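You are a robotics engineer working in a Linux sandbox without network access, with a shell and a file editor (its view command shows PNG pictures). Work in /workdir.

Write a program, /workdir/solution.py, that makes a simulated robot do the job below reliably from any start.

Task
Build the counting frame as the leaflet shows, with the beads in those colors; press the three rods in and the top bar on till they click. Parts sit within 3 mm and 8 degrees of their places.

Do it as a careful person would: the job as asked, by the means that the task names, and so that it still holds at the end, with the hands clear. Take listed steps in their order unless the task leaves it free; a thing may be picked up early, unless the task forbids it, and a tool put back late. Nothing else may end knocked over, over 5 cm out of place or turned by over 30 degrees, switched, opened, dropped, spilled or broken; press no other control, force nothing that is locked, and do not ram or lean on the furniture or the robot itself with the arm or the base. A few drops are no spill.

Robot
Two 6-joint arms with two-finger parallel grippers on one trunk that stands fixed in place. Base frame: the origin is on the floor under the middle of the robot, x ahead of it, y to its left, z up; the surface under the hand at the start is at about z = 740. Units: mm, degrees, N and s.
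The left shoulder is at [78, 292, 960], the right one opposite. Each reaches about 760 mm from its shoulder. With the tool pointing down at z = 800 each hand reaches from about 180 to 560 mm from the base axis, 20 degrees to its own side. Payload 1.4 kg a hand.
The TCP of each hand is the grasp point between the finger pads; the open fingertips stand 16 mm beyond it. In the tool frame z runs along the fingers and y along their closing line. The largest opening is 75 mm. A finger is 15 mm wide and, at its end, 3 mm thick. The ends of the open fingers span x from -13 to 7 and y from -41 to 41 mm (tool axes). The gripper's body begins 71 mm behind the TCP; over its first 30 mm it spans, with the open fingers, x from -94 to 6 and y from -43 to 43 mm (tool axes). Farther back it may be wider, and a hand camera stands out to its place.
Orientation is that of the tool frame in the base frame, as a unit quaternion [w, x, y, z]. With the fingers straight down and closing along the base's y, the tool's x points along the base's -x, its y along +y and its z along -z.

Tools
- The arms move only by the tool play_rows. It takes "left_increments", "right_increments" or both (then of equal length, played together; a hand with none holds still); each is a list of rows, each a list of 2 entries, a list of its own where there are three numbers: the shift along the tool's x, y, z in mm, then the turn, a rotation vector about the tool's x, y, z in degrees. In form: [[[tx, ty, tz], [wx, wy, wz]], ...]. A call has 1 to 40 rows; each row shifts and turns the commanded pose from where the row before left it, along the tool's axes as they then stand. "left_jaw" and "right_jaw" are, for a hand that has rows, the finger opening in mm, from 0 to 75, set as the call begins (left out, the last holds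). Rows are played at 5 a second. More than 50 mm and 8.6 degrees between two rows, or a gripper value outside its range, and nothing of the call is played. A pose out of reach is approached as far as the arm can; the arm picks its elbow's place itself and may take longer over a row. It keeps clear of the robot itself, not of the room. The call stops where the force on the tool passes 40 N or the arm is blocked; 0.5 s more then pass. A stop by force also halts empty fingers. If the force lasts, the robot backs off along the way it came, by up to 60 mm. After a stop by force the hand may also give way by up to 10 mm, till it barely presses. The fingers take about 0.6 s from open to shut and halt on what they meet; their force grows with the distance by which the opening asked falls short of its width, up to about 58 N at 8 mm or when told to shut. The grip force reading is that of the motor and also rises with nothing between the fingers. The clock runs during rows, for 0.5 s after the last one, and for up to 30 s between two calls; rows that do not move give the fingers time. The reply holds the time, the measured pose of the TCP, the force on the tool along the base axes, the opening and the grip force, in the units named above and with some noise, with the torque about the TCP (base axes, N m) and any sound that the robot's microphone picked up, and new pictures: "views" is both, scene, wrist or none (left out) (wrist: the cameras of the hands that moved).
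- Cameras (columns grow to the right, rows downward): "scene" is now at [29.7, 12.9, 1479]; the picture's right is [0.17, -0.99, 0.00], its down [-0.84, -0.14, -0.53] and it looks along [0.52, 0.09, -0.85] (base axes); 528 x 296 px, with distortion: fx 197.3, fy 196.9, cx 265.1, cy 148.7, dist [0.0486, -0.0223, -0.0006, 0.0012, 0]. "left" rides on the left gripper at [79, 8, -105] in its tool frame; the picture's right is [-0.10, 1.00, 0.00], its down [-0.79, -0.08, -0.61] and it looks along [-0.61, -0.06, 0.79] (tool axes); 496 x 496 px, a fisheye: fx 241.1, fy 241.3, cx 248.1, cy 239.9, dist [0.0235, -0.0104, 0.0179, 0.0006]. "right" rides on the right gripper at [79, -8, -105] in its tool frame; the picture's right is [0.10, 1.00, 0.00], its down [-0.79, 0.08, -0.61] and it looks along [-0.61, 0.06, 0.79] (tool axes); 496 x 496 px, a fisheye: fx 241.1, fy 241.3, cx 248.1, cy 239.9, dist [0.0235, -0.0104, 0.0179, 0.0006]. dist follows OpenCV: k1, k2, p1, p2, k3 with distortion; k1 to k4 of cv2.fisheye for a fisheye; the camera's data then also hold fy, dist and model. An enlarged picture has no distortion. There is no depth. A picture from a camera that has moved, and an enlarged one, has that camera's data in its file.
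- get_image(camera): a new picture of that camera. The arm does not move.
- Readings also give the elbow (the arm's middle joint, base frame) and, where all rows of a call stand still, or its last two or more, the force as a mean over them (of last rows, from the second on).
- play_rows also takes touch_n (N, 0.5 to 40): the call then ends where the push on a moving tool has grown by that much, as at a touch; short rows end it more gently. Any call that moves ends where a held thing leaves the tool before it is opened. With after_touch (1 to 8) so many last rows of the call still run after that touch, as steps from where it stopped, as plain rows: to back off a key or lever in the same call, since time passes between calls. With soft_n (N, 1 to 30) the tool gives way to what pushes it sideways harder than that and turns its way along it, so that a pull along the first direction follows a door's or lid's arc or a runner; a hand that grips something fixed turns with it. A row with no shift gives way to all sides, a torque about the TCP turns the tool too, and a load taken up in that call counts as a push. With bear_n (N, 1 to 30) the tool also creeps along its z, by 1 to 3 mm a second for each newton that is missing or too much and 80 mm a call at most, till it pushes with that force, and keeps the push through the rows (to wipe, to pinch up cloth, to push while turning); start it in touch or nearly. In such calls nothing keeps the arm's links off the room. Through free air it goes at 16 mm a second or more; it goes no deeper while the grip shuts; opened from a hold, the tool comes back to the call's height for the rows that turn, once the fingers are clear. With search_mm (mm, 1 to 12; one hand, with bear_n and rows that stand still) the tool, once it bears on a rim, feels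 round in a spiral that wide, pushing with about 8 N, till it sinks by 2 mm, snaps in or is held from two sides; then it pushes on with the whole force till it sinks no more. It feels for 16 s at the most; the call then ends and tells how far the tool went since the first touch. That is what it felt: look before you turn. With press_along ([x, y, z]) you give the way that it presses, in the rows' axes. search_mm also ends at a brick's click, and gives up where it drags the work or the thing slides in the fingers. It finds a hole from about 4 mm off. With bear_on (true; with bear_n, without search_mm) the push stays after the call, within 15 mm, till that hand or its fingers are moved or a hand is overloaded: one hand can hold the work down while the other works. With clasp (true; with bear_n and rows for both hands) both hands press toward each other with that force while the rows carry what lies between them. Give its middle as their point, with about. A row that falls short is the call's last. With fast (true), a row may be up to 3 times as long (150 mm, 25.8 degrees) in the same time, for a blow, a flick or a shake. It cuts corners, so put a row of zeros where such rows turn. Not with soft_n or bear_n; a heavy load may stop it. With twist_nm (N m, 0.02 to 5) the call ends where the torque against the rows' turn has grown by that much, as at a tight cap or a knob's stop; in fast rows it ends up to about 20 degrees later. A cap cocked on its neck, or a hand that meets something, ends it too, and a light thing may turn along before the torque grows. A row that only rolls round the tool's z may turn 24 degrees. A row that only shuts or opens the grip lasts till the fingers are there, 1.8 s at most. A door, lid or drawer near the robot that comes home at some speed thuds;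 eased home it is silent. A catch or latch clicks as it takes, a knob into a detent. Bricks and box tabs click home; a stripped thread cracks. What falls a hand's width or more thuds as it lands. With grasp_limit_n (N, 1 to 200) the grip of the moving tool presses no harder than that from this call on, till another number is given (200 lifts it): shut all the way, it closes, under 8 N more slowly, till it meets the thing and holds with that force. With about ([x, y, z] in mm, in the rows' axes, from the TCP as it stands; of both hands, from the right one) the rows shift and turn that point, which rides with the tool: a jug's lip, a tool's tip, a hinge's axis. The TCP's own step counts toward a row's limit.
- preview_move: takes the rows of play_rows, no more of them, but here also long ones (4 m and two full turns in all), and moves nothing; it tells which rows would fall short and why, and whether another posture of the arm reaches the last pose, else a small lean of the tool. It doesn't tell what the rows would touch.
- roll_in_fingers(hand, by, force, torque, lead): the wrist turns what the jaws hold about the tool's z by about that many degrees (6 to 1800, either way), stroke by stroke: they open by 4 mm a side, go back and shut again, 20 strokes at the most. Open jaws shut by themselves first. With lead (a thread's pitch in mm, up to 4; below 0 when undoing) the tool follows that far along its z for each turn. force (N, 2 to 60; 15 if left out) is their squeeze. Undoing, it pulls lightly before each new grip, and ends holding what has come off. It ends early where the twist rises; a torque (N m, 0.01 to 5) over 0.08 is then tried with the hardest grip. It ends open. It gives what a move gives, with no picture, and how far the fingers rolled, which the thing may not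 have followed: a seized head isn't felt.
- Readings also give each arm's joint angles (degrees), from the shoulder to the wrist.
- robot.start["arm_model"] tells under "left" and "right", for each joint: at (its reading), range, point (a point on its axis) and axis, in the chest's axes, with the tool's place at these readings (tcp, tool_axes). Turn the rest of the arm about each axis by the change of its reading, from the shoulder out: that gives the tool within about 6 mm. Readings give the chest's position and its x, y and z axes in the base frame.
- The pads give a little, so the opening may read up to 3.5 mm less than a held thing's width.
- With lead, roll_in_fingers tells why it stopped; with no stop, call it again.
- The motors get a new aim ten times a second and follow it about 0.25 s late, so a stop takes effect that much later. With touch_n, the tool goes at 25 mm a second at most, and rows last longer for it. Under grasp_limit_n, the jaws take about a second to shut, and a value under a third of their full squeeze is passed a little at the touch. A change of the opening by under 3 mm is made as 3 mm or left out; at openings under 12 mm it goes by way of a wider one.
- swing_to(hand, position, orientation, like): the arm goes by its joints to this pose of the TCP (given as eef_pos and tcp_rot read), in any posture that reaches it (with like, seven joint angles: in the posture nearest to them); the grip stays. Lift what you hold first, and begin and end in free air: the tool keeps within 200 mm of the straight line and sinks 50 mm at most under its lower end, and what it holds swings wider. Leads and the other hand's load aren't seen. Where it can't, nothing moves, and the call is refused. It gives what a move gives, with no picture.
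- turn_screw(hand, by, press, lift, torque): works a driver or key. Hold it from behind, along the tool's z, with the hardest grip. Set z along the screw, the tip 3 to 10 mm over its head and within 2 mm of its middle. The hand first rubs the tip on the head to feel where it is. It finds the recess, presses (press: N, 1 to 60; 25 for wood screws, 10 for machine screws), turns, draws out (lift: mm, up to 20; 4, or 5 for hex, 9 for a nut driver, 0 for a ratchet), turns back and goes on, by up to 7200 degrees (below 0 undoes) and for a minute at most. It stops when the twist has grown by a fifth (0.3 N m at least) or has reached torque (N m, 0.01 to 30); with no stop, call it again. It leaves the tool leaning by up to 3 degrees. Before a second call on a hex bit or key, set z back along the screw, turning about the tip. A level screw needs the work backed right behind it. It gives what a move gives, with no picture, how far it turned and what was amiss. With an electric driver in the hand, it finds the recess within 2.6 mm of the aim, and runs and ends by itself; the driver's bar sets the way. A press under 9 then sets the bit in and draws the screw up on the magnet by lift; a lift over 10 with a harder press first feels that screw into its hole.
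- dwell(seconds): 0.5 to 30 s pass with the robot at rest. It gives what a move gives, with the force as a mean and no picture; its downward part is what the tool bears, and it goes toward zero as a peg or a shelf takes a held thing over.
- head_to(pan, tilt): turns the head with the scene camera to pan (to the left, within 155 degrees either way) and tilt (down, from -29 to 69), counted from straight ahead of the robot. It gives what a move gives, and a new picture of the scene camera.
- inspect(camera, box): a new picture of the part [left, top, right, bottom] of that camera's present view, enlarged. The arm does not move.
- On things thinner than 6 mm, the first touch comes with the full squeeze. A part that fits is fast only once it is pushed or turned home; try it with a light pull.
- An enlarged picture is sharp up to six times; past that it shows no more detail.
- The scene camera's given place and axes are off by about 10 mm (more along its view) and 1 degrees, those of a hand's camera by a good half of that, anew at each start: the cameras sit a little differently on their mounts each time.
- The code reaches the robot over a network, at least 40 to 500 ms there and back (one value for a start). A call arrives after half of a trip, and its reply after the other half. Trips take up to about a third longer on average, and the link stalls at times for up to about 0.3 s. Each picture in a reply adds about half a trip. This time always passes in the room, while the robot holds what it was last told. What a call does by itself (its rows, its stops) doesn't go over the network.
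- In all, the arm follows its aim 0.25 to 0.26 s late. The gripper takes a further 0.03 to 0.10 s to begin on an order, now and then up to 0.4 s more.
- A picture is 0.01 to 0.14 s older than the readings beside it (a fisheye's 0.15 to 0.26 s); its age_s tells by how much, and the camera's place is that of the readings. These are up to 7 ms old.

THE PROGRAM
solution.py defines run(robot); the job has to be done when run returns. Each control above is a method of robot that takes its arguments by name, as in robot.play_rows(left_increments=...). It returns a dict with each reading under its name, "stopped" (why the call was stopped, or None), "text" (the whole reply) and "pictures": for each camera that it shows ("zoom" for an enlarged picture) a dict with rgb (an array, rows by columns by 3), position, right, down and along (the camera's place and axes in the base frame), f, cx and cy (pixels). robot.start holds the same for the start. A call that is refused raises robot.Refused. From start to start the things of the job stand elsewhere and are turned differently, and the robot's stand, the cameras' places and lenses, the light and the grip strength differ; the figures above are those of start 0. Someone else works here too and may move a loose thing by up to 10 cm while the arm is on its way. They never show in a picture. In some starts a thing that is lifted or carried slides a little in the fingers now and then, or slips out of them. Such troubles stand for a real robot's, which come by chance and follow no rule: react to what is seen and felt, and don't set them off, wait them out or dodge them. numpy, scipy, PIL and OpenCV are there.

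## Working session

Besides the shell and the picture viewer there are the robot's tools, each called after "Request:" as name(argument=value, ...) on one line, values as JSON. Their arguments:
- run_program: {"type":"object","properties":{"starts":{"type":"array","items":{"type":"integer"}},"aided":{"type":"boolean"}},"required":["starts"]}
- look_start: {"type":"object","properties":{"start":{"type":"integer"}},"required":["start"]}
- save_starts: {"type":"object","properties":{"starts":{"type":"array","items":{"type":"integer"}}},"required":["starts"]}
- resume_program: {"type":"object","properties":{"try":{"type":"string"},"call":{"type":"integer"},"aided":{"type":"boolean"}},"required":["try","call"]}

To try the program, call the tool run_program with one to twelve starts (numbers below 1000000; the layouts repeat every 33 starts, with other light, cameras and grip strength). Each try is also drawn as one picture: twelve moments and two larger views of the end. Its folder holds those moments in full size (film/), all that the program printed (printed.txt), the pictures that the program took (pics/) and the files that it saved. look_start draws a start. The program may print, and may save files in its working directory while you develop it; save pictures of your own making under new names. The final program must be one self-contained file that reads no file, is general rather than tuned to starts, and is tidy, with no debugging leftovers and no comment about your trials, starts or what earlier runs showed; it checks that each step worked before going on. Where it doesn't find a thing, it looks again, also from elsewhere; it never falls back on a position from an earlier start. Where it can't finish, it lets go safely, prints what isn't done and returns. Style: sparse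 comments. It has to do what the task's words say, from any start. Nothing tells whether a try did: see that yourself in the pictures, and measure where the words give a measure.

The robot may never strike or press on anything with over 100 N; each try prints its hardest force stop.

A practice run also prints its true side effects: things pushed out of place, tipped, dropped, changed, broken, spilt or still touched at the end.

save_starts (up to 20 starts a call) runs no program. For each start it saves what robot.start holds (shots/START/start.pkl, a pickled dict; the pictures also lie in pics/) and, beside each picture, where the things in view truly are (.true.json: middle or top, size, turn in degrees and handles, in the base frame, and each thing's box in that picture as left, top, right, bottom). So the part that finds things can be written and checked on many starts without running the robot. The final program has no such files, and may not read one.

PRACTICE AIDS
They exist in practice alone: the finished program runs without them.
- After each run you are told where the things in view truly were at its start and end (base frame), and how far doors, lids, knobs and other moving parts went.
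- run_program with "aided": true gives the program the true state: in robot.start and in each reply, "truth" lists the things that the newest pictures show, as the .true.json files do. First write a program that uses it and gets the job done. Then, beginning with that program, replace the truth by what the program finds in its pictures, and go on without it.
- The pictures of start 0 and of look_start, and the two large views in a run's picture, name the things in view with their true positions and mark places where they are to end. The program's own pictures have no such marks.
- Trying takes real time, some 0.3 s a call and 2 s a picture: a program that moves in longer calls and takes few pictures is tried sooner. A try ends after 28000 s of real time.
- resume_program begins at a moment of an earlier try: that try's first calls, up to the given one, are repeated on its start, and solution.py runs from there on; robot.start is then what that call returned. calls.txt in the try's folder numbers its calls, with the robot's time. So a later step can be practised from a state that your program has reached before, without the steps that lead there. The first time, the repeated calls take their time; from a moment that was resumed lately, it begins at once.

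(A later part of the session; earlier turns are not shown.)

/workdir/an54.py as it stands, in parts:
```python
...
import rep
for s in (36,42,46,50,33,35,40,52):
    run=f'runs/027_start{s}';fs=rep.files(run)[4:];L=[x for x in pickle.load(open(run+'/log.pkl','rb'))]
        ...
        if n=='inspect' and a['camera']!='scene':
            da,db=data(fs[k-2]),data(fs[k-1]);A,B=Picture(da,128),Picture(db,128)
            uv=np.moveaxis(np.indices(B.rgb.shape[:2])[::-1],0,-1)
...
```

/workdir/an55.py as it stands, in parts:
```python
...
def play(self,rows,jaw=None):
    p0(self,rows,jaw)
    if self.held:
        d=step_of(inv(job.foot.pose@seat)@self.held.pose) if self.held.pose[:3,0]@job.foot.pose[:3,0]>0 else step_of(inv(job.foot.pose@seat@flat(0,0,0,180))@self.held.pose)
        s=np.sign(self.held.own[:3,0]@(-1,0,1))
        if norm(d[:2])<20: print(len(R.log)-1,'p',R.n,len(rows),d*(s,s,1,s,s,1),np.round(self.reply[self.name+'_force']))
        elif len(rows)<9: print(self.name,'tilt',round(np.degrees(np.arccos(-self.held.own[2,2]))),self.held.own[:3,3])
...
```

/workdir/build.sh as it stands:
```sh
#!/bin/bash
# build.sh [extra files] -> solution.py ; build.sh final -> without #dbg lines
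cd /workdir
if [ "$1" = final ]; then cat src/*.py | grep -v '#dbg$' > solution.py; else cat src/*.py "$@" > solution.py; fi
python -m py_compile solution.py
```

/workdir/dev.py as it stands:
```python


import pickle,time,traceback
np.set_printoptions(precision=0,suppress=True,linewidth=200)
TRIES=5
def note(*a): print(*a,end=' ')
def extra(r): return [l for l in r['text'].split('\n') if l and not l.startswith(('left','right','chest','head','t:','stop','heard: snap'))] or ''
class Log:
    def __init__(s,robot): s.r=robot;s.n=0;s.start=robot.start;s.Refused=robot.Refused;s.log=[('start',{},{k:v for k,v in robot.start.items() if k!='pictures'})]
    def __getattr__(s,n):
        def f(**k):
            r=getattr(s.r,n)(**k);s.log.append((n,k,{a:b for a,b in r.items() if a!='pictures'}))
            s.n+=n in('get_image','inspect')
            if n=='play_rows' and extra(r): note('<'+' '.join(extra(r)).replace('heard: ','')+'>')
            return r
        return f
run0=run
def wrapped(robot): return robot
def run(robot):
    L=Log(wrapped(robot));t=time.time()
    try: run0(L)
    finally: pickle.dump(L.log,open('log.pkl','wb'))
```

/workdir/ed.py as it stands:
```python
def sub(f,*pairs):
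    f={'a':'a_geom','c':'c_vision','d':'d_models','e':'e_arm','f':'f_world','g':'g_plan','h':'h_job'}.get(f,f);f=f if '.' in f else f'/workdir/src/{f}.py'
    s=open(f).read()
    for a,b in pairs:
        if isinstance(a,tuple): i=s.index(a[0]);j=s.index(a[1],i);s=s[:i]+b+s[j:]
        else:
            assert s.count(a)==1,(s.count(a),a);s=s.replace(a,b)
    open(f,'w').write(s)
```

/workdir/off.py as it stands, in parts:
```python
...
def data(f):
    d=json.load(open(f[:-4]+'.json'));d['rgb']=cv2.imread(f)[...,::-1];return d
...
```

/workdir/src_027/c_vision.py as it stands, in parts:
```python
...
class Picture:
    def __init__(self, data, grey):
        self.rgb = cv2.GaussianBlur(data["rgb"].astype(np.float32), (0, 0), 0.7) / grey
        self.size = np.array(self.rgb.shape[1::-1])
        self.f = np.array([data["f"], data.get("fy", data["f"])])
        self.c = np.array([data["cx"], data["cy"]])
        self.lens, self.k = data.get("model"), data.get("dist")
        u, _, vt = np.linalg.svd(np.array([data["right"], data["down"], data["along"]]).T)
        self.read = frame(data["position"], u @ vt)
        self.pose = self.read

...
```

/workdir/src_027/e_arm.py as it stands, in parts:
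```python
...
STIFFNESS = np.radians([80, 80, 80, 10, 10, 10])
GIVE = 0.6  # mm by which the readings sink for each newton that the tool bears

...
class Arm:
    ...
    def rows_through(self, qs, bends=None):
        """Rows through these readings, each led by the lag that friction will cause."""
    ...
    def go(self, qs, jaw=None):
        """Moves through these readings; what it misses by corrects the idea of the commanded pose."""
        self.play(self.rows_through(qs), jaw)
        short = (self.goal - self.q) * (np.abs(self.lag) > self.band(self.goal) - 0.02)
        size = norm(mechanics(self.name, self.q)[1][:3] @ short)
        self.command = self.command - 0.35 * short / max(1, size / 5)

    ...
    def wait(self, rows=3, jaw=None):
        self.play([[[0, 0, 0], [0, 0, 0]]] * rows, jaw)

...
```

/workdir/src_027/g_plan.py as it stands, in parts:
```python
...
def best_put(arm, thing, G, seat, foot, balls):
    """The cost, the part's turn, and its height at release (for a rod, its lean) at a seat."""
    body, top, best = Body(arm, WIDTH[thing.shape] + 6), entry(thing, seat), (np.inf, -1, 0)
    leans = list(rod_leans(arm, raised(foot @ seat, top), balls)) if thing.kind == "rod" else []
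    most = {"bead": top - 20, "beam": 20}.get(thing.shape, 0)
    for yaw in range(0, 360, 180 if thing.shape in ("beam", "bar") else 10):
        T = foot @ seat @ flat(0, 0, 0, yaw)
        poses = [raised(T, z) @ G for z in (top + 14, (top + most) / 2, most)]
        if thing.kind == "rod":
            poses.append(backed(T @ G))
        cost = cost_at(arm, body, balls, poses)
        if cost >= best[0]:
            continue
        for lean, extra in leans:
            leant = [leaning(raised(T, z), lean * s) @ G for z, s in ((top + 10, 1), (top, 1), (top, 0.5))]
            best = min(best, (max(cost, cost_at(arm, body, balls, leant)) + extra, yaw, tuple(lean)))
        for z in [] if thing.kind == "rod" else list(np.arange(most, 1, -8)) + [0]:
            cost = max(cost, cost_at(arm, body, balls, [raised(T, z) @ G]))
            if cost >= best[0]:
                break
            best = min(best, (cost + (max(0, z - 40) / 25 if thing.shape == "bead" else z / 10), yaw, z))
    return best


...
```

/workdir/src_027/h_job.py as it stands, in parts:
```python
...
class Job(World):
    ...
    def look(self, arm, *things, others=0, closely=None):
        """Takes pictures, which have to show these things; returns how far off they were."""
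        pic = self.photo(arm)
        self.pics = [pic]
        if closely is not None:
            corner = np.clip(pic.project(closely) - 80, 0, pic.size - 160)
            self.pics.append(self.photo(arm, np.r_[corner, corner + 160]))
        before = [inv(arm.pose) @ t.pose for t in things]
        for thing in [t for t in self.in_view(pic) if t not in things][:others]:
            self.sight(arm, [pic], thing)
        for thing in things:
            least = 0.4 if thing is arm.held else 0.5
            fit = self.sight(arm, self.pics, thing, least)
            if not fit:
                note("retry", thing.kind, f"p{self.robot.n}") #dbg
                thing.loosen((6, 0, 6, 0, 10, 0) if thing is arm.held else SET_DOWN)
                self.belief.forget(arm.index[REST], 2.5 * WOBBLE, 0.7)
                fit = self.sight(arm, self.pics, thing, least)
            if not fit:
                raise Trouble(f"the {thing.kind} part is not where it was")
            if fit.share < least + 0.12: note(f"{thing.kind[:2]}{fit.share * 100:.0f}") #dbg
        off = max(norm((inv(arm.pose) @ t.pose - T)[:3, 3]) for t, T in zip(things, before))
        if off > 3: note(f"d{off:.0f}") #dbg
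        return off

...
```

```bash
cd /workdir && cat off.py; sed 's/for s in (36,42,46,50,33,35,40,52)/for s in (36,42,46)/' an54.py > tmp/a.py && PYTHONPATH=. python tmp/a.py; sed -i 's/A,B=Picture(da,128),Picture(db,128)/A,B=Picture(da,128),Picture(db,128);A.c=A.c-0.45/' tmp/a.py && PYTHONPATH=. python tmp/a.py; f=$(ls runs/027_start36/pics/*zoom*.json | tail -1); cat $f; cat $(ls runs/027_start36/pics/*left*.json | tail -1)
```

```text
import sys,glob,json,pickle,time
import os
_fs=sorted(glob.glob('src/*.py'))
if os.environ.get('OLD'):
    exec(open('runs/'+os.environ['OLD']+'/solution.py').read());_fs=[f for f in _fs if f[4] in os.environ.get('NEW','')]
exec(''.join(open(f).read() for f in _fs))
np.set_printoptions(precision=1,suppress=True,linewidth=200)
def data(f):
    d=json.load(open(f[:-4]+'.json'));d['rgb']=cv2.imread(f)[...,::-1];return d
class Fake:
    class Refused(Exception): pass
    def __init__(s,run):
        s.n=int(run.split('start')[1].strip('/'));s.start=pickle.load(open(f'shots/{s.n%33}/start.pkl','rb'))
        s.files=sorted(glob.glob(run+'/pics/*.png'),key=lambda f:int(f.split('/')[-1].split('_')[0]));
        for f in s.files[:3]: s.start['pictures'][f[:-4].split('_')[-1]]=data(f)
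        s.files=s.files[4:]
    def get_image(s,camera): return {'pictures':{camera:data(s.files.pop(0))}}
    def inspect(s,camera,box): return {'pictures':{'zoom':data(s.files.pop(0))}}
def truth(n):
    th={}
    for f in glob.glob(f'shots/{n%33}/pics/*.true.json'):
        for t in json.load(open(f))['things']: th[(t['name'],tuple(t['centre']))]=t
    return list(th.values())
def paint(pic,sc=1): return cv2.resize((np.clip(pic.rgb*.6,0,1)*255).astype(np.uint8)[...,::-1],None,fx=sc,fy=sc,interpolation=cv2.INTER_CUBIC).copy()
def draw(img,pic,model,T,screens=(),sc=1,mm=1.2):
    P,uv,n,c=visible_edges(pic,model,T,screens)
    if len(P)<3: return img
    scale=np.maximum(mm*pic.f[0]/norm(carry(T,P),axis=1),2);o,w=find_edges(pic,uv,n,c,scale,scale.mean()/mm)[:2]
    for a,oo,ww,s in zip(uv,o,w,scale):
        ok=ww>.15 and abs(oo)<max(.9,.45*s)
        cv2.circle(img,tuple((((a+.5)*sc-.5)*16).astype(int)),14,(0,255,0) if ok else (255,0,255),-1,cv2.LINE_AA,4)
    return img
def note(*a): print(*a,end=' ')
class Pics:
    class Refused(Exception): pass
    def __init__(s,run,n):
        s.files=sorted(glob.glob(run+'/pics/*.png'),key=lambda f:int(f.split('/')[-1].split('_')[0]))[4:];s.n=n;s.log=[]
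    def get_image(s,camera): s.n+=1;return {'pictures':{camera:data(s.files[s.n-1])}}
    def inspect(s,camera,box): s.n+=1;return {'pictures':{'zoom':data(s.files[s.n-1])}}
def state(run,n,tag='look'):
    """the state before the look that took picture number n (0-based) or the last before"""
    fs=[f for f in sorted(glob.glob(f'{run}/st/p*_{tag}.pkl')) if int(f.split('/')[-1][1:4])<=n]
    job,tag,args=pickle.load(open(fs[-1],'rb'));job.robot=Pics(run,int(fs[-1].split('/')[-1][1:4]))
    for a in job.arms: a.robot=job.robot
    return job,args
def overlay(job,eye,pic,things,sc=1.5):
    img=paint(pic,sc)
    for t in things:
        T=job.relation(eye,pic,t)[0];draw(img,pic,t.model,T,job.screens(eye,pic,t,T),sc)
    return img
def sheet(ims,cols,f='tmp/m.png'):
    H=max(i.shape[0] for i in ims);W=max(i.shape[1] for i in ims);rows=(len(ims)+cols-1)//cols
    m=np.zeros((rows*H,cols*W,3),np.uint8)
    for k,i in enumerate(ims): m[k//cols*H:k//cols*H+i.shape[0],k%cols*W:k%cols*W+i.shape[1]]=i
    cv2.imwrite(f,m)
def readings(run):
    """for each picture, the last readings of both arms"""
    out=[];last={}
    for k,a,r in pickle.load(open(run+'/log.pkl','rb')):
        if k in('get_image','inspect'): out.append(dict(last))
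        else: last.update({k:v for k,v in r.items() if k!='heard'})
    return out
{"position": [533.5, 241.7, 1004.8], "right": [0.9695, -0.1886, 0.1569], "down": [-0.232, -0.4966, 0.8364], "along": [-0.0797, -0.8472, -0.5252], "f": 657.6, "cx": 241.5, "cy": 391.5, "age_s": 0.237}{"position": [314.4, 146.8, 950.6], "right": [0.1554, 0.9864, 0.0536], "down": [-0.0006, -0.0543, 0.9985], "along": [0.9879, -0.1552, -0.0079], "f": 241.1, "cx": 248.1, "cy": 239.9, "fy": 241.3, "dist": [0.0235, -0.0104, 0.0179, 0.0006], "model": "fisheye", "age_s": 0.211}Traceback (most recent call last):
  File "/workdir/tmp/a.py", line 1, in <module>
    exec(open('off.py').read())
    ~~~~^^^^^^^^^^^^^^^^^^^^^^^
  File "<string>", line 6, in <module>
  File "<string>", line 5, in <module>
ModuleNotFoundError: No module named 'cv2'
Traceback (most recent call last):
  File "/workdir/tmp/a.py", line 1, in <module>
    exec(open('off.py').read())
    ~~~~^^^^^^^^^^^^^^^^^^^^^^^
  File "<string>", line 6, in <module>
  File "<string>", line 5, in <module>
ModuleNotFoundError: No module named 'cv2'
```

```bash
cd /workdir && echo $PYTHONPATH; sed 's/for s in (36,42,46,50,33,35,40,52)/for s in (36,42,46)/' an54.py > a_.py && python a_.py; sed -i 's/A,B=Picture(da,128),Picture(db,128)/A,B=Picture(da,128),Picture(db,128);A.c=A.c-0.45/' a_.py && python a_.py
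```

```text
36 median shift [1.5 1.3] pctl [0.4 1.8 6.9] read diff [0.  0.1 0.2] age 0.22 dt -611.8
    [(103.0, 0.9, 8.2, 0.2, 0.2, -686.4, 18.0), (96.0, 4.8, 7.0, 0.1, 0.2, -630.6, 16.0), (84.0, 1.8, 6.4, 0.0, 0.2, -543.7, 18.0)]
42 median shift [1.5 1.3] pctl [0.4 1.3 8.5] read diff [0.  0.2 0.5] age 0.19 dt -468.2
    [(63.0, 2.4, 9.8, 0.3, 0.2, -366.9, 17.0), (98.0, 4.4, -0.1, 0.0, 0.2, -591.1, 24.0), (28.0, -1.4, 1.2, 0.0, 0.2, -130.8, 4.0)]
46 median shift [1.3 1.3] pctl [0.6 2.  3.1] read diff [0.  0.1 0.4] age 0.21 dt -432.2
    [(75.0, 1.5, 4.4, 0.4, 0.2, -440.1, 20.0), (44.0, 2.6, -1.1, 0.1, 0.2, -267.7, 28.0), (102.0, 1.6, 4.0, 0.1, 0.2, -616.5, 21.0)]
36 median shift [ 0.1 -0.1] pctl [0.4 1.9 6.8] read diff [0.  0.1 0.2] age 0.22 dt -611.8
    [(103.0, -0.4, 6.7, 0.2, 0.2, -686.4, 18.0), (96.0, 3.5, 5.5, 0.1, 0.2, -630.6, 16.0), (84.0, 0.4, 4.9, 0.0, 0.2, -543.7, 18.0)]
42 median shift [ 0.1 -0.1] pctl [0.4 1.2 8.5] read diff [0.  0.2 0.5] age 0.19 dt -468.2
    [(63.0, 1.1, 8.4, 0.3, 0.2, -366.9, 17.0), (98.0, 3.1, -1.6, 0.0, 0.2, -591.1, 24.0), (28.0, -2.9, -0.4, 0.0, 0.2, -130.8, 4.0)]
46 median shift [ 0.1 -0.1] pctl [0.6 2.1 3.1] read diff [0.  0.1 0.4] age 0.21 dt -432.2
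    [(75.0, 0.1, 3.0, 0.4, 0.2, -440.1, 20.0), (44.0, 1.3, -2.5, 0.1, 0.2, -267.7, 28.0), (102.0, 0.3, 2.5, 0.1, 0.2, -616.5, 21.0)]
```

```bash
cd /workdir && cat > e_.py <<'E'
from ed import sub
sub('c',('''        self.c = np.array([data["cx"], data["cy"]])
        self.lens, self.k = data.get("model"), data.get("dist")
''','''        self.lens, self.k = data.get("model"), data.get("dist")
        self.c = np.array([data["cx"], data["cy"]]) - 0.5 * (self.lens == "fisheye")
'''))
sub('e',('self.play(self.rows_through(qs), jaw)','self.play(self.rows_through(qs) + [STILL], jaw)'),
 ('self.play([[[0, 0, 0], [0, 0, 0]]] * rows, jaw)','self.play([STILL] * rows, jaw)'),
 ('GIVE = 0.6','STILL = [[0, 0, 0], [0, 0, 0]]\nGIVE = 0.6'))
sub('g',('''            best = min(best, (cost + (max(0, z - 40) / 25 if thing.shape == "bead" else z / 10), yaw, z))
''','''            fall = max(0, z - 40) / 25 + max(0, z - 72) / 5 if thing.shape == "bead" else z / 10
            best = min(best, (cost + fall, yaw, z))
'''))
sub('h',('least = 0.4 if thing is arm.held else 0.5','least = 0.4 if thing is arm.held else 0.44 if thing is self.foot else 0.5'))
E
python e_.py; cat an55.py; cat runs/027_start46/printed.txt; echo; cat runs/027_start39/printed.txt; echo; cat runs/027_start52/printed.txt
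```

```text
# believed offset of the bar/beam/bead from its seat once it is on (zero force)
import sys
sys.argv,A=sys.argv[:1],sys.argv[1:]
import rep,pickle,glob
run_='runs/'+A[0];exec(open(run_+'/solution.py').read())
np.set_printoptions(precision=1,suppress=True)
def note(*a): pass
R=rep.Replay(run_)
f=sorted(glob.glob(run_+'/st/*_fetch.pkl'))[-1];job=pickle.load(open(f,'rb'))[0];n=int(f.split('/')[-1][1:4])
k=0
for i,(nm,a,r) in enumerate(R.all):
    k+=nm in('get_image','inspect')
    if k==n: break
R.log=[0]*(i+1);R.n=n;job.robot=R;job.pics=[]
for a in job.arms: a.robot=R
p0=Arm.play;seat=seat_for('bar')
def play(self,rows,jaw=None):
    p0(self,rows,jaw)
    if self.held:
        d=step_of(inv(job.foot.pose@seat)@self.held.pose) if self.held.pose[:3,0]@job.foot.pose[:3,0]>0 else step_of(inv(job.foot.pose@seat@flat(0,0,0,180))@self.held.pose)
        s=np.sign(self.held.own[:3,0]@(-1,0,1))
        if norm(d[:2])<20: print(len(R.log)-1,'p',R.n,len(rows),d*(s,s,1,s,s,1),np.round(self.reply[self.name+'_force']))
        elif len(rows)<9: print(self.name,'tilt',round(np.degrees(np.arccos(-self.held.own[2,2]))),self.held.own[:3,3])
Arm.play=play
try: arm=job.fetch('bar',seat);job.mount(arm,STEPS[-1])
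except rep.End: pass
|0 s1.8:1:2 k12 pin0.2,-0.0 F14 |1 s1.8:1:2 k12 pin0.1,-1.0 F18 |2 s1.8:1:1 k10 pin0.5,-0.7 F6 |3 |4 |5 d5 |6 |7 |8 |9 |10 |11 |12 |13 |14 room-3 |15 |16 |17 fo62 |18 |19 n n n n n n F14 The counting frame is built.

missing ['blue'] search 625 -213 behind blue [606. -87.] room-1 lay [422. -28.] |0 s1.8:1:1 k12 pin0.0,-0.8 F14 |1 s2.7:1:3 k10 pin0.1,-1.4 F14 |2 s1.8:1:-1 k11 pin0.0,-0.8 F14 |3 |4 |5 |6 |7 |8 |9 |10 |11 |12 |13 |14 |15 |16 |17 |18 |19 n n n n F18 The counting frame is built.

|0 retry rod p18 
  !! #38 p18 the rod part is not where it was !! lost foot [ 455. -144.] found foot [491. -55. 740.] 0 s2.3:2:3 k11 pin0.1,-1.3 F14 |1 s1.8:1:1 k12 pin0.6,-1.0 F18 |2 s1.8:-1:0 k12 pin0.3,-0.6 F10 |3 <thud> |4 |5 |6 |7 |8 |9 |10 |11 fo61 |12 |13 |14 |15 |16 |17 |18 fo60 |19 F14 The counting frame is built.
```

```bash
cd /workdir && grep -l DROPPED runs/02[23567]*/printed.txt; cat runs/023_start14/printed.txt; echo; for d in runs/024*; do echo $d $(ls $d/pics | wc -l); done
```

```text
runs/023_start14/printed.txt
runs/025_start35/printed.txt
|ro00 R(45,80) F14:6 |ro10 R(45,80) F18:8 |ro20 R(45,80) F14:6 |re00 R28 ^89 <thud> |re01 R28 ^73 |re02 R28 ^57 |re03 L35 ^41 |bl10 R20 ^73 |bl11 R20 ^57 m [ 0.7 -1.4 -2.9] |bl12 R20 ^41 |bl13 L44 ^33 |gr20 R20 ^81 |gr21 R28 ^57 |gr22 L48 ^41 |gr23 R51 ^33 |be10 R(-15,0) ^4 [-0.4 -0.6  0.6] [-0.9 -1.1  0.6] |ye00 R35 ^16 |ye10 L44 ^16 |ye20 R48 room-1 ^16 m [-0.9 -0.3 -5.2] |ba10 R(-15,0) ^0 <thud stopped in row 7 (right hand): the held thing left the tool; the commanded pose is now the measured one> 
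  !! #457 p117 the right arm stopped: stopped in row 7 (right hand): the held thing left the tool; the commanded pose is now the measured one !! DROPPED R(-15,0) ^0 [  1.2   0.4 -10.9] n [-1.  -0.   0.2] n [ 1.  -0.3  6.4] F10:4 The counting frame is built.

calls 497 real 1448 cpu 94

runs/024_start10 414
runs/024_start11 278
runs/024_start16 246
runs/024_start17 252
runs/024_start18 194
runs/024_start19 332
runs/024_start2 402
runs/024_start5 312
runs/024_start7 262
runs/024_start8 310
```

```bash
cd /workdir && cat runs/025_start35/printed.txt; echo; cat runs/027_start35/printed.txt; echo; grep -c "" runs/02[0-2]*/printed.txt | wc -l; grep -l "left the tool" runs/0*/printed.txt
```

```text
|0 s1.8:1:1 F10 b0.0,-0.6,0.3 |1 s3.1:4:3 miss15 over0.1 b10.6,3.6,15.3 s2.3:4:3 miss15 over-0.3 b10.5,4.3,14.9 s3.5:3:2 miss7 over-7.7 b2.2,4.2,7.4 s2.7:3:3 miss7 over-7.3 b2.3,3.9,7.8 s2.3:1:3 miss8 over-6.6 b3.2,5.5,8.6 s2.7:5:3 miss15 over-0.5 b11.8,3.9,14.7 
  !! #201 p48 a rod doesn't go into its hole !! s3.5:17:3 miss15 over-2.1 b16.3,-0.9,14.1 s3.5:3:4 miss8 over-6.0 b3.6,6.6,9.2 s1.8:3:2 miss9 over-5.5 b3.2,5.3,9.7 s1.8:2:-1 miss9 over-6.0 b1.7,3.9,9.1 s1.8:-0:2 miss10 over-5.4 b3.8,6.5,9.8 s1.8:3:3 miss15 over-0.3 b9.4,0.5,14.8 
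  !! #332 p81 a rod doesn't go into its hole !! lay [342.  28.] s2.3:1:3 F10 b1.0,1.2,0.0 |2 d6 s3.1:1:2 
  !! #423 p101 the left arm stopped: stopped in row 4 (left hand): the held thing left the tool; the commanded pose is now the measured one !! DROPPED missing ['rod'] search 662 -144 found rod [ 694. -115.  746.] 90 
  !! #440 p110 no rod part is within reach !! missing ['rod'] search 663 -134 search 694 -115 search 640 -80 search 640 100 search 640 -260 search 640 280 search 480 -80 search 480 100 search 480 -260 search 480 280 search 320 -80 search 320 100 search 320 -260 search 320 280 
  !! #484 p131 a rod part can't be found !! missing ['rod'] search 663 -134 search 694 -115 search 640 -80 search 640 100 search 640 -260 found rod [ 668. -100.  752.] 85 
  !! #508 p144 no rod part is within reach !! missing ['rod'] search 662 -144 search 668 -100 search 640 -80 search 640 100 search 640 -260 search 640 280 search 480 -80 search 480 100 search 480 -260 search 480 280 search 320 -80 search 320 100 search 320 -260 search 320 280 
  !! #555 p165 a rod part can't be found !! Not finished, as a rod part can't be found. Still to be fitted: rod

|0 s1.8:1:2 k11 pin0.1,0.0 F10 |1 s1.8:1:3 k9 pin-0.4,-0.9 F10 |2 s1.8:1:2 k9 pin0.3,1.0 F10 |3 d4 |4 |5 |6 |7 |8 |9 |10 |11 |12 fo62 |13 |14 |15 |16 |17 |18 |19 F10 The counting frame is built.

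10
runs/023_start14/printed.txt
runs/024_start18/printed.txt
runs/024_start2/printed.txt
runs/025_start35/printed.txt
```

```bash
cd /workdir && grep -B1 -A1 "left the tool" runs/024_start18/printed.txt runs/024_start2/printed.txt | cut -c1-600; sed -i 's/^SEED=.*/SEED=1;RATE=(.05,.45);SPARED=()/' drop.py; python - <<'E'
from ed import sub
sub('h',('for push in (1, 2, 3, 2, 3, 4):','for push in (1, 2, 2.5, 2, 3, 2, 3, 4):'))
E
./build.sh dev.py drop.py; cp -r src src_028
```

```text
runs/024_start18/printed.txt-  !! #138 p58 the rod part is not where it was !! missing ['rod'] m [ -5.  -0. -15.] s2.3:7:4 miss14 
runs/024_start18/printed.txt:  !! #193 p70 the right arm stopped: stopped in row 3 (right hand): the held thing left the tool; the commanded pose is now the measured one !! DROPPED missing ['rod', 'rod'] search 683 -104 found rod [544.  45. 746.] 90 0.80 
runs/024_start18/printed.txt-  !! #209 p79 no rod part is within reach !! missing ['rod'] 
--
runs/024_start2/printed.txt-  !! #35 p16 the right arm stopped: let go at [ 408. -236.  878.] !! 
runs/024_start2/printed.txt:  !! #46 p23 the right arm stopped: stopped in row 27 (right hand): the held thing left the tool; the commanded pose is now the measured one !! DROPPED lost beam [379. -52.] found beam [375. -13. 746.] 0 1.00 missing ['rod'] s1.8:1:2 F14 |1 s2.3:2:2 F14 |2 search 321 -276 found rod [ 321. -276.  746.] 90 0.95 lay [342.  92.] d6 d3 s1.8:-0:2 miss13 s1.8:-1:1 miss14 s1.8:-1:3 miss13 s1.8:-2:1 miss13 s1.8:0:1 F14 |3 |4 
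runs/024_start2/printed.txt-  !! #253 p63 the left arm stopped: let go at [544.   8. 944.] !! DROPPED missing ['red'] |5 |6 search 620 20 found red [614.  19. 756.] 61 0.90 d3 |7 |8 |9 |10 |11 
```

Request:
run_program(starts=[66,67,68,70,71,74,77,78,80,81,82,85])

```text
start 66: the program ran to its end; ended at 1054 s after 348 calls; force stops 0; side effects: none; picture: runs/028_start66/film.png
truly, at the start (base frame, mm): counting frame foot middle [554.0, -1.0, 816.0], turned -83.0 degrees; red bead middle [458.0, 247.0, 748.0], turned 142.0 degrees; red bead middle [476.0, 163.0, 748.0], turned 104.0 degrees; red bead middle [468.0, -234.0, 748.0], turned -144.0 degrees; red bead middle [538.0, 264.0, 748.0], turned -167.0 degrees; blue bead middle [348.0, 266.0, 748.0], turned 99.0 degrees; blue bead middle [368.0, -241.0, 748.0], turned 130.0 degrees; blue bead middle [395.0, 330.0, 748.0], turned 119.0 degrees; blue bead middle [355.0, 166.0, 748.0], turned 140.0 degrees; green bead middle [324.0, 17.0, 748.0], turned 152.0 degrees; green bead middle [415.0, -164.0, 748.0], turned 47.0 degrees; green bead middle [525.0, -237.0, 748.0], turned -179.0 degrees; green bead middle [340.0, -177.0, 748.0], turned 151.0 degrees; yellow bead middle [675.0, -55.0, 748.0], turned -36.0 degrees; yellow bead middle [338.0, 88.0, 748.0], turned -169.0 degrees; yellow bead middle [671.0, 174.0, 748.0], turned 24.0 degrees
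truly, at the end (base frame, mm): counting frame foot middle [554.0, -1.0, 816.0], turned -83.0 degrees; red bead middle [458.0, 247.0, 748.0], turned 142.0 degrees; red bead middle [476.0, 163.0, 748.0], turned 104.0 degrees; red bead middle [464.0, -236.0, 748.0], turned -155.0 degrees; red bead middle [538.0, 264.0, 748.0], turned -167.0 degrees; blue bead middle [348.0, 266.0, 748.0], turned 99.0 degrees; blue bead middle [368.0, -241.0, 748.0], turned 130.0 degrees; blue bead middle [395.0, 330.0, 748.0], turned 119.0 degrees; blue bead middle [355.0, 166.0, 748.0], turned 140.0 degrees; green bead middle [324.0, 17.0, 748.0], turned 152.0 degrees; green bead middle [415.0, -164.0, 748.0], turned 47.0 degrees; green bead middle [525.0, -237.0, 748.0], turned -179.0 degrees; green bead middle [340.0, -177.0, 748.0], turned 151.0 degrees; yellow bead middle [675.0, -55.0, 748.0], turned -36.0 degrees; yellow bead middle [338.0, 88.0, 748.0], turned -169.0 degrees; yellow bead middle [671.0, 174.0, 748.0], turned 24.0 degrees
|0 
  !! #35 p16 the right arm stopped: let go at [ 500. -190.  881.] !! lost red [ 466. -235.] found red [ 463. -237.  748.] 0 
  !! #46 p23 the right arm stopped: stopped in row 36 (right hand): the held thing left the tool; the commanded pose is now the measured one !! DROPPED missing ['rod'] seat 0.06/4 [-0.  1.] seat 0.02/1 [-0.  0.] seat 0.04/2 [-2.  0.] s2.3:1:3 k13 pin0.5,-1.5 F10 |1 s2.7:1:3 k10 pin-0.4,-1.4 F14 |2 search 662 -256 search 787 -83 search 544 35 search 640 -80 search 640 100 search 640 -260 search 640 280 search 480 -80 search 480 100 search 480 -260 search 480 280 search 320 -80 search 320 100 search 320 -260 search 320 280 
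  !! #169 p59 a rod part can't be found !! missing ['rod'] search 787 -83 search 544 35 search 640 -80 search 640 100 search 640 -260 search 640 280 search 480 -80 search 480 100 search 480 -260 search 480 280 search 320 -80 search 320 100 search 320 -260 search 320 280 
  !! #213 p79 a rod part can't be found !! missing ['rod'] search 787 -83 search 544 35 search 640 -80 search 640 100 search 640 -260 search 640 280 search 480 -80 search 480 100 search 480 -260 search 480 280 search 320 -80 search 320 100 search 320 -260 search 320 280 
  !! #257 p99 a rod part can't be found !! missing ['rod'] search 787 -83 search 544 35 search 640 -80 search 640 100 search 640 -260 search 640 280 search 480 -80 search 480 100 search 480 -260 search 480 280 search 320 -80 search 320 100 search 320 -260 search 320 280 
  !! #301 p119 a rod part can't be found !! missing ['rod'] search 787 -83 search 544 35 search 640 -80 search 640 100 search 640 -260 search 640 280 search 480 -80 search 480 100 search 480 -260 search 480 280 search 320 -80 search 320 100 search 320 -260 search 320 280 
  !! #345 p139 a rod part can't be found !! Not finished, as a rod part can't be found. Still to be fitted: rod, red, red, red, red, blue, blue, blue, blue, green, green, green, green, beam, yellow, yellow, yellow, bar

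start 67: the program ran to its end; ended at 352 s after 171 calls; force stops 0; side effects: none; picture: runs/028_start67/film.png
truly, at the start (base frame, mm): counting frame foot middle [549.0, -64.0, 816.0], turned -91.0 degrees; red bead middle [313.0, 295.0, 748.0], turned -95.0 degrees; red bead middle [272.0, 139.0, 748.0], turned -107.0 degrees; red bead middle [642.0, -130.0, 748.0], turned 20.0 degrees; red bead middle [616.0, 120.0, 748.0], turned 151.0 degrees; blue bead middle [322.0, 201.0, 748.0], turned -139.0 degrees; blue bead middle [534.0, -345.0, 748.0], turned 87.0 degrees; blue bead middle [474.0, 87.0, 748.0], turned -59.0 degrees; blue bead middle [288.0, 37.0, 748.0], turned 82.0 degrees; green bead middle [454.0, -245.0, 748.0], turned -11.0 degrees; green bead middle [287.0, -279.0, 748.0], turned 75.0 degrees; green bead middle [692.0, -344.0, 748.0], turned 81.0 degrees; green bead middle [282.0, -47.0, 748.0], turned -147.0 degrees; yellow bead middle [636.0, -10.0, 748.0], turned 38.0 degrees; yellow bead middle [546.0, 129.0, 748.0], turned -54.0 degrees; yellow bead middle [391.0, 101.0, 748.0], turned 129.0 degrees
truly, at the end (base frame, mm): counting frame foot middle [551.0, -64.0, 816.0], turned -91.0 degrees; red bead middle [313.0, 295.0, 748.0], turned -95.0 degrees; red bead middle [272.0, 139.0, 748.0], turned -107.0 degrees; red bead middle [305.0, 91.0, 748.0], turned 79.0 degrees; red bead middle [616.0, 120.0, 748.0], turned 151.0 degrees; blue bead middle [322.0, 201.0, 748.0], turned -139.0 degrees; blue bead middle [534.0, -345.0, 748.0], turned 87.0 degrees; blue bead middle [474.0, 87.0, 748.0], turned -59.0 degrees; blue bead middle [288.0, 37.0, 748.0], turned 82.0 degrees; green bead middle [454.0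, -245.0, 748.0], turned -11.0 degrees; green bead middle [287.0, -279.0, 748.0], turned 75.0 degrees; green bead middle [692.0, -344.0, 748.0], turned 81.0 degrees; green bead middle [282.0, -47.0, 748.0], turned -147.0 degrees; yellow bead middle [391.0, 17.0, 748.0], turned -14.0 degrees; yellow bead middle [546.0, 129.0, 748.0], turned -54.0 degrees; yellow bead middle [391.0, 101.0, 748.0], turned 129.0 degrees
behind red [ 640. -131.] lay [302.  92.] behind yellow [635. -10.] room-3 lay [398.  12.] |0 s1.8:0:2 k11 pin1.0,-0.5 F14 |1 
  !! #94 p27 the right arm stopped: let go at [ 477. -268.  884.] !! retry rod p36 
  !! #108 p36 the rod part is not where it was !! lost beam [445. -88.] lost yellow [398.  13.] found beam [429. -89. 746.] 0 found yellow [388.  16. 748.] 0 lay [406.  52.] 
  !! #132 p45 the right arm stopped: let go at [ 485. -236.  883.] !! lost rod [406.  51.] missing ['rod'] retry rod p54 
  !! #146 p54 the rod part is not where it was !! missing ['rod'] lay [406.  52.] retry rod p63 found rod [453.  -4. 759.] 100 
  !! #165 p63 the rod part is not where it was !! Not finished, as the rod part is not where it was. Still to be fitted: rod, rod, red, red, red, red, blue, blue, blue, blue, green, green, green, green, beam, yellow, yellow, yellow, bar

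start 68: the program ran to its end; ended at 375 s after 168 calls; force stops 0; side effects: none; picture: runs/028_start68/film.png
truly, at the start (base frame, mm): counting frame foot middle [468.0, -60.0, 816.0], turned -87.0 degrees; red bead middle [436.0, 86.0, 748.0], turned 173.0 degrees; red bead middle [560.0, -2.0, 748.0], turned 86.0 degrees; red bead middle [277.0, -305.0, 748.0], turned 111.0 degrees; red bead middle [286.0, 121.0, 748.0], turned 89.0 degrees; blue bead middle [505.0, 141.0, 748.0], turned -24.0 degrees; blue bead middle [369.0, -212.0, 748.0], turned -29.0 degrees; blue bead middle [254.0, 206.0, 748.0], turned -27.0 degrees; blue bead middle [636.0, 282.0, 748.0], turned 57.0 degrees; green bead middle [241.0, -37.0, 748.0], turned -3.0 degrees; green bead middle [442.0, -221.0, 748.0], turned -75.0 degrees; green bead middle [458.0, -344.0, 748.0], turned 49.0 degrees; green bead middle [286.0, 298.0, 748.0], turned -124.0 degrees; yellow bead middle [461.0, -281.0, 748.0], turned 125.0 degrees; yellow bead middle [244.0, 47.0, 748.0], turned 112.0 degrees; yellow bead middle [479.0, 230.0, 748.0], turned -65.0 degrees
truly, at the end (base frame, mm): counting frame foot middle [468.0, -60.0, 816.0], turned -87.0 degrees; red bead middle [436.0, 86.0, 748.0], turned 173.0 degrees; red bead middle [560.0, -2.0, 748.0], turned 86.0 degrees; red bead middle [277.0, -305.0, 748.0], turned 111.0 degrees; red bead middle [286.0, 121.0, 748.0], turned 89.0 degrees; blue bead middle [505.0, 141.0, 748.0], turned -24.0 degrees; blue bead middle [369.0, -212.0, 748.0], turned -29.0 degrees; blue bead middle [254.0, 206.0, 748.0], turned -27.0 degrees; blue bead middle [636.0, 282.0, 748.0], turned 57.0 degrees; green bead middle [241.0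, -37.0, 748.0], turned -3.0 degrees; green bead middle [441.0, -231.0, 748.0], turned -79.0 degrees; green bead middle [458.0, -344.0, 748.0], turned 49.0 degrees; green bead middle [286.0, 298.0, 748.0], turned -124.0 degrees; yellow bead middle [443.0, -272.0, 748.0], turned 119.0 degrees; yellow bead middle [244.0, 47.0, 748.0], turned 112.0 degrees; yellow bead middle [479.0, 230.0, 748.0], turned -65.0 degrees
|0 s1.8:1:1 k11 pin-0.5,0.0 F14 |1 
  !! #68 p22 the right arm stopped: let go at [ 499. -292.  861.] !! DROPPED lost yellow [ 461. -281.] found rod [ 556. -267.  746.] 90 found yellow [ 442. -273.  748.] 0 
  !! #85 p30 the right arm stopped: let go at [ 398. -197.  873.] !! DROPPED lost green [ 441. -221.] found rod [ 463. -216.  746.] 90 found green [ 442. -231.  748.] 0 retry rod p38 
  !! #97 p38 the rod part is not where it was !! missing ['rod'] retry rod p46 d3 ro60 lay [342.  36.] 
  !! #118 p47 the right arm stopped: let go at [ 482. -224.  829.] !! DROPPED found rod [ 464. -219.  746.] 90 missing ['rod'] ro55 ro52 lay [342.  36.] 
  !! #150 p58 the left arm stopped: let go at [353. 134. 858.] !! Not finished, as the left arm stopped: let go at [353. 134. 858.]. Still to be fitted: rod, rod, red, red, red, red, blue, blue, blue, blue, green, green, green, green, beam, yellow, yellow, yellow, bar
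lay [494. 188.]

start 70: the program ran to its end; ended at 310 s after 161 calls; force stops 0; side effects: none; picture: runs/028_start70/film.png
truly, at the start (base frame, mm): counting frame foot middle [550.0, -205.0, 816.0], turned -94.0 degrees; red bead middle [631.0, 33.0, 748.0], turned 135.0 degrees; red bead middle [330.0, -69.0, 748.0], turned 103.0 degrees; red bead middle [361.0, -417.0, 748.0], turned 10.0 degrees; red bead middle [686.0, -250.0, 748.0], turned 94.0 degrees; blue bead middle [631.0, -57.0, 748.0], turned 163.0 degrees; blue bead middle [429.0, -387.0, 748.0], turned 143.0 degrees; blue bead middle [690.0, -140.0, 748.0], turned 129.0 degrees; blue bead middle [436.0, -8.0, 748.0], turned 177.0 degrees; green bead middle [342.0, -241.0, 748.0], turned -145.0 degrees; green bead middle [492.0, -390.0, 748.0], turned -67.0 degrees; green bead middle [487.0, -483.0, 748.0], turned -40.0 degrees; green bead middle [342.0, -311.0, 748.0], turned 92.0 degrees; yellow bead middle [693.0, -317.0, 748.0], turned 153.0 degrees; yellow bead middle [461.0, 65.0, 748.0], turned 1.0 degrees; yellow bead middle [334.0, -132.0, 748.0], turned -77.0 degrees
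truly, at the end (base frame, mm): counting frame foot middle [579.0, -206.0, 816.0], turned -105.0 degrees; red bead middle [631.0, 33.0, 748.0], turned 135.0 degrees; red bead middle [330.0, -69.0, 748.0], turned 103.0 degrees; red bead middle [361.0, -417.0, 748.0], turned 10.0 degrees; red bead middle [686.0, -250.0, 748.0], turned 94.0 degrees; blue bead middle [631.0, -57.0, 748.0], turned 163.0 degrees; blue bead middle [429.0, -387.0, 748.0], turned 143.0 degrees; blue bead middle [430.0, -59.0, 748.0], turned 172.0 degrees; blue bead middle [436.0, -8.0, 748.0], turned 177.0 degrees; green bead middle [315.0, -246.0, 748.0], turned -160.0 degrees; green bead middle [484.0, -411.0, 748.0], turned -20.0 degrees; green bead middle [487.0, -483.0, 748.0], turned -40.0 degrees; green bead middle [320.0, -313.0, 748.0], turned 79.0 degrees; yellow bead middle [693.0, -317.0, 748.0], turned 153.0 degrees; yellow bead middle [461.0, 65.0, 748.0], turned 1.0 degrees; yellow bead middle [307.0, -132.0, 748.0], turned -105.0 degrees
behind blue [ 689. -141.] lay [438. -60.] |0 retry foot p20 
  !! #50 p20 the foot part is not where it was !! lost foot [ 549. -205.] lost yellow [ 692. -317.] found foot [ 605. -192.  740.] 0 missing ['yellow'] lay [ 510. -116.] haul -55 [-42. -15.] [ 582. -210.] -108 [ 1. -4.  1.] found yellow [ 693. -317.  748.] 0 [ 577. -205.] -105 
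  !! #91 p37 the right arm stopped: let go at [ 508. -360.  888.] !! lost green [ 491. -390.] found green [ 483. -411.  748.] 0 retry rod p46 
  !! #105 p46 the rod part is not where it was !! lost beam [ 446. -193.] lost bar [ 398. -219.] lost rod [ 509. -119.] lost blue [437. -59.] lost green [ 340. -240.] lost green [ 340. -310.] lost yellow [ 333. -131.] found beam [ 370. -213.  746.] 0 found bar [ 343. -236.  748.] 0 found blue [428. -57. 748.] 0 found green [ 313. -246.  748.] 0 found green [ 318. -312.  748.] 0 found yellow [ 305. -131.  748.] 0 missing ['rod'] lay [ 486. -132.] 
  !! #129 p55 the right arm stopped: let go at [ 617. -269.  892.] !! DROPPED lost rod [ 484. -132.] found rod [490. -64. 746.] 90 missing ['rod', 'rod'] 
  !! #146 p63 the right arm stopped: let go at [ 492. -109.  870.] !! Not finished, as the right arm stopped: let go at [ 492. -109.  870.]. Still to be fitted: rod, rod, rod, red, red, red, red, blue, blue, blue, blue, green, green, green, green, beam, yellow, yellow, yellow, bar
lay [ 486. -132.]

start 71: the program ran to its end; ended at 1165 s after 605 calls; force stops 0; side effects: none; picture: runs/028_start71/film.png
truly, at the start (base frame, mm): counting frame foot middle [545.0, -24.0, 816.0], turned -84.0 degrees; red bead middle [537.0, 150.0, 748.0], turned 151.0 degrees; red bead middle [548.0, -181.0, 748.0], turned 65.0 degrees; red bead middle [347.0, -95.0, 748.0], turned 97.0 degrees; red bead middle [344.0, 7.0, 748.0], turned 91.0 degrees; blue bead middle [507.0, 216.0, 748.0], turned -81.0 degrees; blue bead middle [450.0, -15.0, 748.0], turned 153.0 degrees; blue bead middle [424.0, 217.0, 748.0], turned -170.0 degrees; blue bead middle [624.0, 245.0, 748.0], turned 89.0 degrees; green bead middle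 [359.0, -230.0, 748.0], turned -111.0 degrees; green bead middle [468.0, -184.0, 748.0], turned -106.0 degrees; green bead middle [455.0, -116.0, 748.0], turned -8.0 degrees; green bead middle [407.0, 278.0, 748.0], turned -22.0 degrees; yellow bead middle [352.0, -147.0, 748.0], turned 95.0 degrees; yellow bead middle [335.0, 104.0, 748.0], turned 5.0 degrees; yellow bead middle [453.0, 132.0, 748.0], turned 147.0 degrees
truly, at the end (base frame, mm): counting frame foot middle [545.0, -24.0, 816.0], turned -85.0 degrees; red bead middle [541.0, 18.0, 804.0], turned 52.0 degrees; red bead middle [540.0, 18.0, 820.0], turned 75.0 degrees; red bead middle [541.0, 18.0, 788.0], turned 56.0 degrees; red bead middle [540.0, 18.0, 772.0], turned 51.0 degrees; blue bead middle [545.0, -24.0, 772.0], turned -71.0 degrees; blue bead middle [545.0, -24.0, 788.0], turned 151.0 degrees; blue bead middle [545.0, -24.0, 804.0], turned 141.0 degrees; blue bead middle [545.0, -24.0, 820.0], turned 79.0 degrees; green bead middle [549.0, -66.0, 804.0], turned -54.0 degrees; green bead middle [549.0, -65.0, 788.0], turned -127.0 degrees; green bead middle [548.0, -65.0, 772.0], turned -18.0 degrees; green bead middle [548.0, -66.0, 820.0], turned -111.0 degrees; yellow bead middle [548.0, -66.0, 860.0], turned 156.0 degrees; yellow bead middle [544.0, -24.0, 860.0], turned 7.0 degrees; yellow bead middle [540.0, 18.0, 860.0], turned 104.0 degrees
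behind beam [653.  96.] rake beam [653.  96.] [-111.   30.] found beam [577. 128. 746.] 0 |0 s1.8:1:3 k11 pin0.4,-0.4 F14 |1 s1.8:1:3 k10 pin0.1,-1.1 F14 |2 
  !! #125 p38 the right arm stopped: let go at [ 488. -217.  899.] !! retry rod p47 
  !! #139 p47 the rod part is not where it was !! lay [390. 132.] <thud> retry rod p56 found rod [355. 195. 746.] 90 
  !! #158 p56 the rod part is not where it was !! room-6 room-1 s1.8:2:0 k14 pin-0.6,-0.3 F14 |3 m [ 2. -1.  2.] |4 |5 |6 |7 |8 |9 |10 |11 |12 |13 |14 |15 |16 |17 |18 |19 
  !! #525 p155 the left arm stopped: let go at [402. -49. 909.] !! DROPPED found bar [400. -50. 749.] 0 
  !! #543 p163 the left arm stopped: let go at [401. -43. 937.] !! DROPPED found bar [392. -45. 748.] 0 
  !! #560 p171 the left arm stopped: let go at [413. -42. 933.] !! DROPPED found bar [415. -48. 748.] 0 F14 The counting frame is built.

start 74: the program ran to its end; ended at 438 s after 186 calls; force stops 0; side effects: none; picture: runs/028_start74/film.png
truly, at the start (base frame, mm): counting frame foot middle [570.0, -100.0, 816.0], turned -90.0 degrees; red bead middle [650.0, 147.0, 748.0], turned 50.0 degrees; red bead middle [429.0, 99.0, 748.0], turned 101.0 degrees; red bead middle [534.0, -320.0, 748.0], turned -49.0 degrees; red bead middle [492.0, 176.0, 748.0], turned -67.0 degrees; blue bead middle [554.0, 142.0, 748.0], turned -139.0 degrees; blue bead middle [341.0, -164.0, 748.0], turned -80.0 degrees; blue bead middle [350.0, 141.0, 748.0], turned 67.0 degrees; blue bead middle [540.0, 38.0, 748.0], turned 179.0 degrees; green bead middle [552.0, -383.0, 748.0], turned -91.0 degrees; green bead middle [745.0, -302.0, 748.0], turned -19.0 degrees; green bead middle [470.0, -310.0, 748.0], turned -56.0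 degrees; green bead middle [555.0, -245.0, 748.0], turned 110.0 degrees; yellow bead middle [339.0, -35.0, 748.0], turned -61.0 degrees; yellow bead middle [656.0, -44.0, 748.0], turned -41.0 degrees; yellow bead middle [609.0, 79.0, 748.0], turned 110.0 degrees
truly, at the end (base frame, mm): counting frame foot middle [557.0, -105.0, 816.0], turned -95.0 degrees; red bead middle [650.0, 147.0, 748.0], turned 50.0 degrees; red bead middle [429.0, 99.0, 748.0], turned 101.0 degrees; red bead middle [534.0, -321.0, 748.0], turned -49.0 degrees; red bead middle [492.0, 176.0, 748.0], turned -67.0 degrees; blue bead middle [554.0, 142.0, 748.0], turned -139.0 degrees; blue bead middle [341.0, -164.0, 748.0], turned -80.0 degrees; blue bead middle [350.0, 141.0, 748.0], turned 67.0 degrees; blue bead middle [540.0, 38.0, 748.0], turned 179.0 degrees; green bead middle [552.0, -383.0, 748.0], turned -91.0 degrees; green bead middle [745.0, -302.0, 748.0], turned -19.0 degrees; green bead middle [454.0, -317.0, 748.0], turned -98.0 degrees; green bead middle [554.0, -245.0, 748.0], turned 110.0 degrees; yellow bead middle [339.0, -35.0, 748.0], turned -61.0 degrees; yellow bead middle [367.0, 76.0, 748.0], turned -33.0 degrees; yellow bead middle [609.0, 79.0, 748.0], turned 110.0 degrees
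haul -53 [-20.   0.] [ 559. -100.] -97 [0. 4. 1.] [ 557. -105.] -94 behind green [ 746. -301.] behind yellow [657. -43.] room-6 lay [366.  76.] room-4 |0 s1.8:1:2 k11 pin-0.1,-1.5 F18 |1 
  !! #99 p32 the right arm stopped: let go at [ 506. -288.  878.] !! lost green [ 471. -310.] found green [ 455. -317.  748.] 0 retry rod p41 
  !! #113 p41 the rod part is not where it was !! lost beam [469. -89.] found beam [431. -89. 746.] 0 lay [ 478. -116.] <thud> 
  !! #137 p50 the right arm stopped: let go at [ 602. -258.  866.] !! DROPPED lost rod [ 470. -116.] found rod [ 483. -289.  746.] 90 found rod [476. -46. 746.] 90 
  !! #155 p58 the right arm stopped: let go at [ 479. -102.  902.] !! DROPPED found rod [480. -87. 746.] 90 
  !! #171 p66 the rod part can't be brought to its place like this !! Not finished, as the rod part can't be brought to its place like this. Still to be fitted: rod, rod, red, red, red, red, blue, blue, blue, blue, green, green, green, green, beam, yellow, yellow, yellow, bar
lay [ 494. -252.]

start 77: the program ran to its end; ended at 1184 s after 424 calls; force stops 0; side effects: abacus rod on the floor; picture: runs/028_start77/film.png
truly, at the start (base frame, mm): counting frame foot middle [512.0, -64.0, 816.0], turned -92.0 degrees; red bead middle [504.0, 101.0, 748.0], turned 172.0 degrees; red bead middle [613.0, 195.0, 748.0], turned -69.0 degrees; red bead middle [343.0, -362.0, 748.0], turned 78.0 degrees; red bead middle [363.0, 5.0, 748.0], turned 19.0 degrees; blue bead middle [375.0, 189.0, 748.0], turned 59.0 degrees; blue bead middle [405.0, -371.0, 748.0], turned 38.0 degrees; blue bead middle [312.0, 152.0, 748.0], turned 141.0 degrees; blue bead middle [360.0, -147.0, 748.0], turned -119.0 degrees; green bead middle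 [492.0, -308.0, 748.0], turned -177.0 degrees; green bead middle [304.0, -276.0, 748.0], turned -16.0 degrees; green bead middle [632.0, -232.0, 748.0], turned 104.0 degrees; green bead middle [610.0, 32.0, 748.0], turned -103.0 degrees; yellow bead middle [599.0, -99.0, 748.0], turned -72.0 degrees; yellow bead middle [294.0, 221.0, 748.0], turned 166.0 degrees; yellow bead middle [381.0, 70.0, 748.0], turned -64.0 degrees
truly, at the end (base frame, mm): counting frame foot middle [512.0, -64.0, 816.0], turned -92.0 degrees; red bead middle [504.0, 101.0, 748.0], turned 172.0 degrees; red bead middle [613.0, 195.0, 748.0], turned -69.0 degrees; red bead middle [343.0, -362.0, 748.0], turned 78.0 degrees; red bead middle [363.0, 5.0, 748.0], turned 19.0 degrees; blue bead middle [375.0, 189.0, 748.0], turned 59.0 degrees; blue bead middle [400.0, -383.0, 748.0], turned 55.0 degrees; blue bead middle [312.0, 152.0, 748.0], turned 141.0 degrees; blue bead middle [360.0, -147.0, 748.0], turned -119.0 degrees; green bead middle [492.0, -308.0, 748.0], turned -177.0 degrees; green bead middle [304.0, -276.0, 748.0], turned -16.0 degrees; green bead middle [632.0, -232.0, 748.0], turned 104.0 degrees; green bead middle [610.0, 32.0, 748.0], turned -103.0 degrees; yellow bead middle [599.0, -99.0, 748.0], turned -72.0 degrees; yellow bead middle [294.0, 221.0, 748.0], turned 166.0 degrees; yellow bead middle [381.0, 70.0, 748.0], turned -64.0 degrees
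|0 
  !! #35 p16 the right arm stopped: let go at [ 447. -263.  899.] !! lost blue [ 403. -372.] found blue [ 398. -384.  748.] 0 retry rod p25 
  !! #49 p25 the rod part is not where it was !! lost beam [ 422. -106.] found beam [ 402. -103.  746.] 0 lay [294.  76.] <thud, thud> s1.8:1:2 k12 pin0.0,0.0 F10 |1 retry rod p40 
  !! #100 p40 the rod part is not where it was !! missing ['rod'] 
  !! #119 p48 the right arm stopped: let go at [ 434. -159.  899.] !! DROPPED found rod [ 543. -191.  746.] 90 missing ['rod'] room-0 d4 lay [438. -20.] d3 d4 s1.8:2:3 k10 pin-1.2,4.2 F10 |2 search 747 -212 search 297 79 search 640 -80 search 640 100 search 640 -260 search 640 280 search 480 -80 search 480 100 search 480 -260 search 480 280 search 320 -80 search 320 100 search 320 -260 search 320 280 
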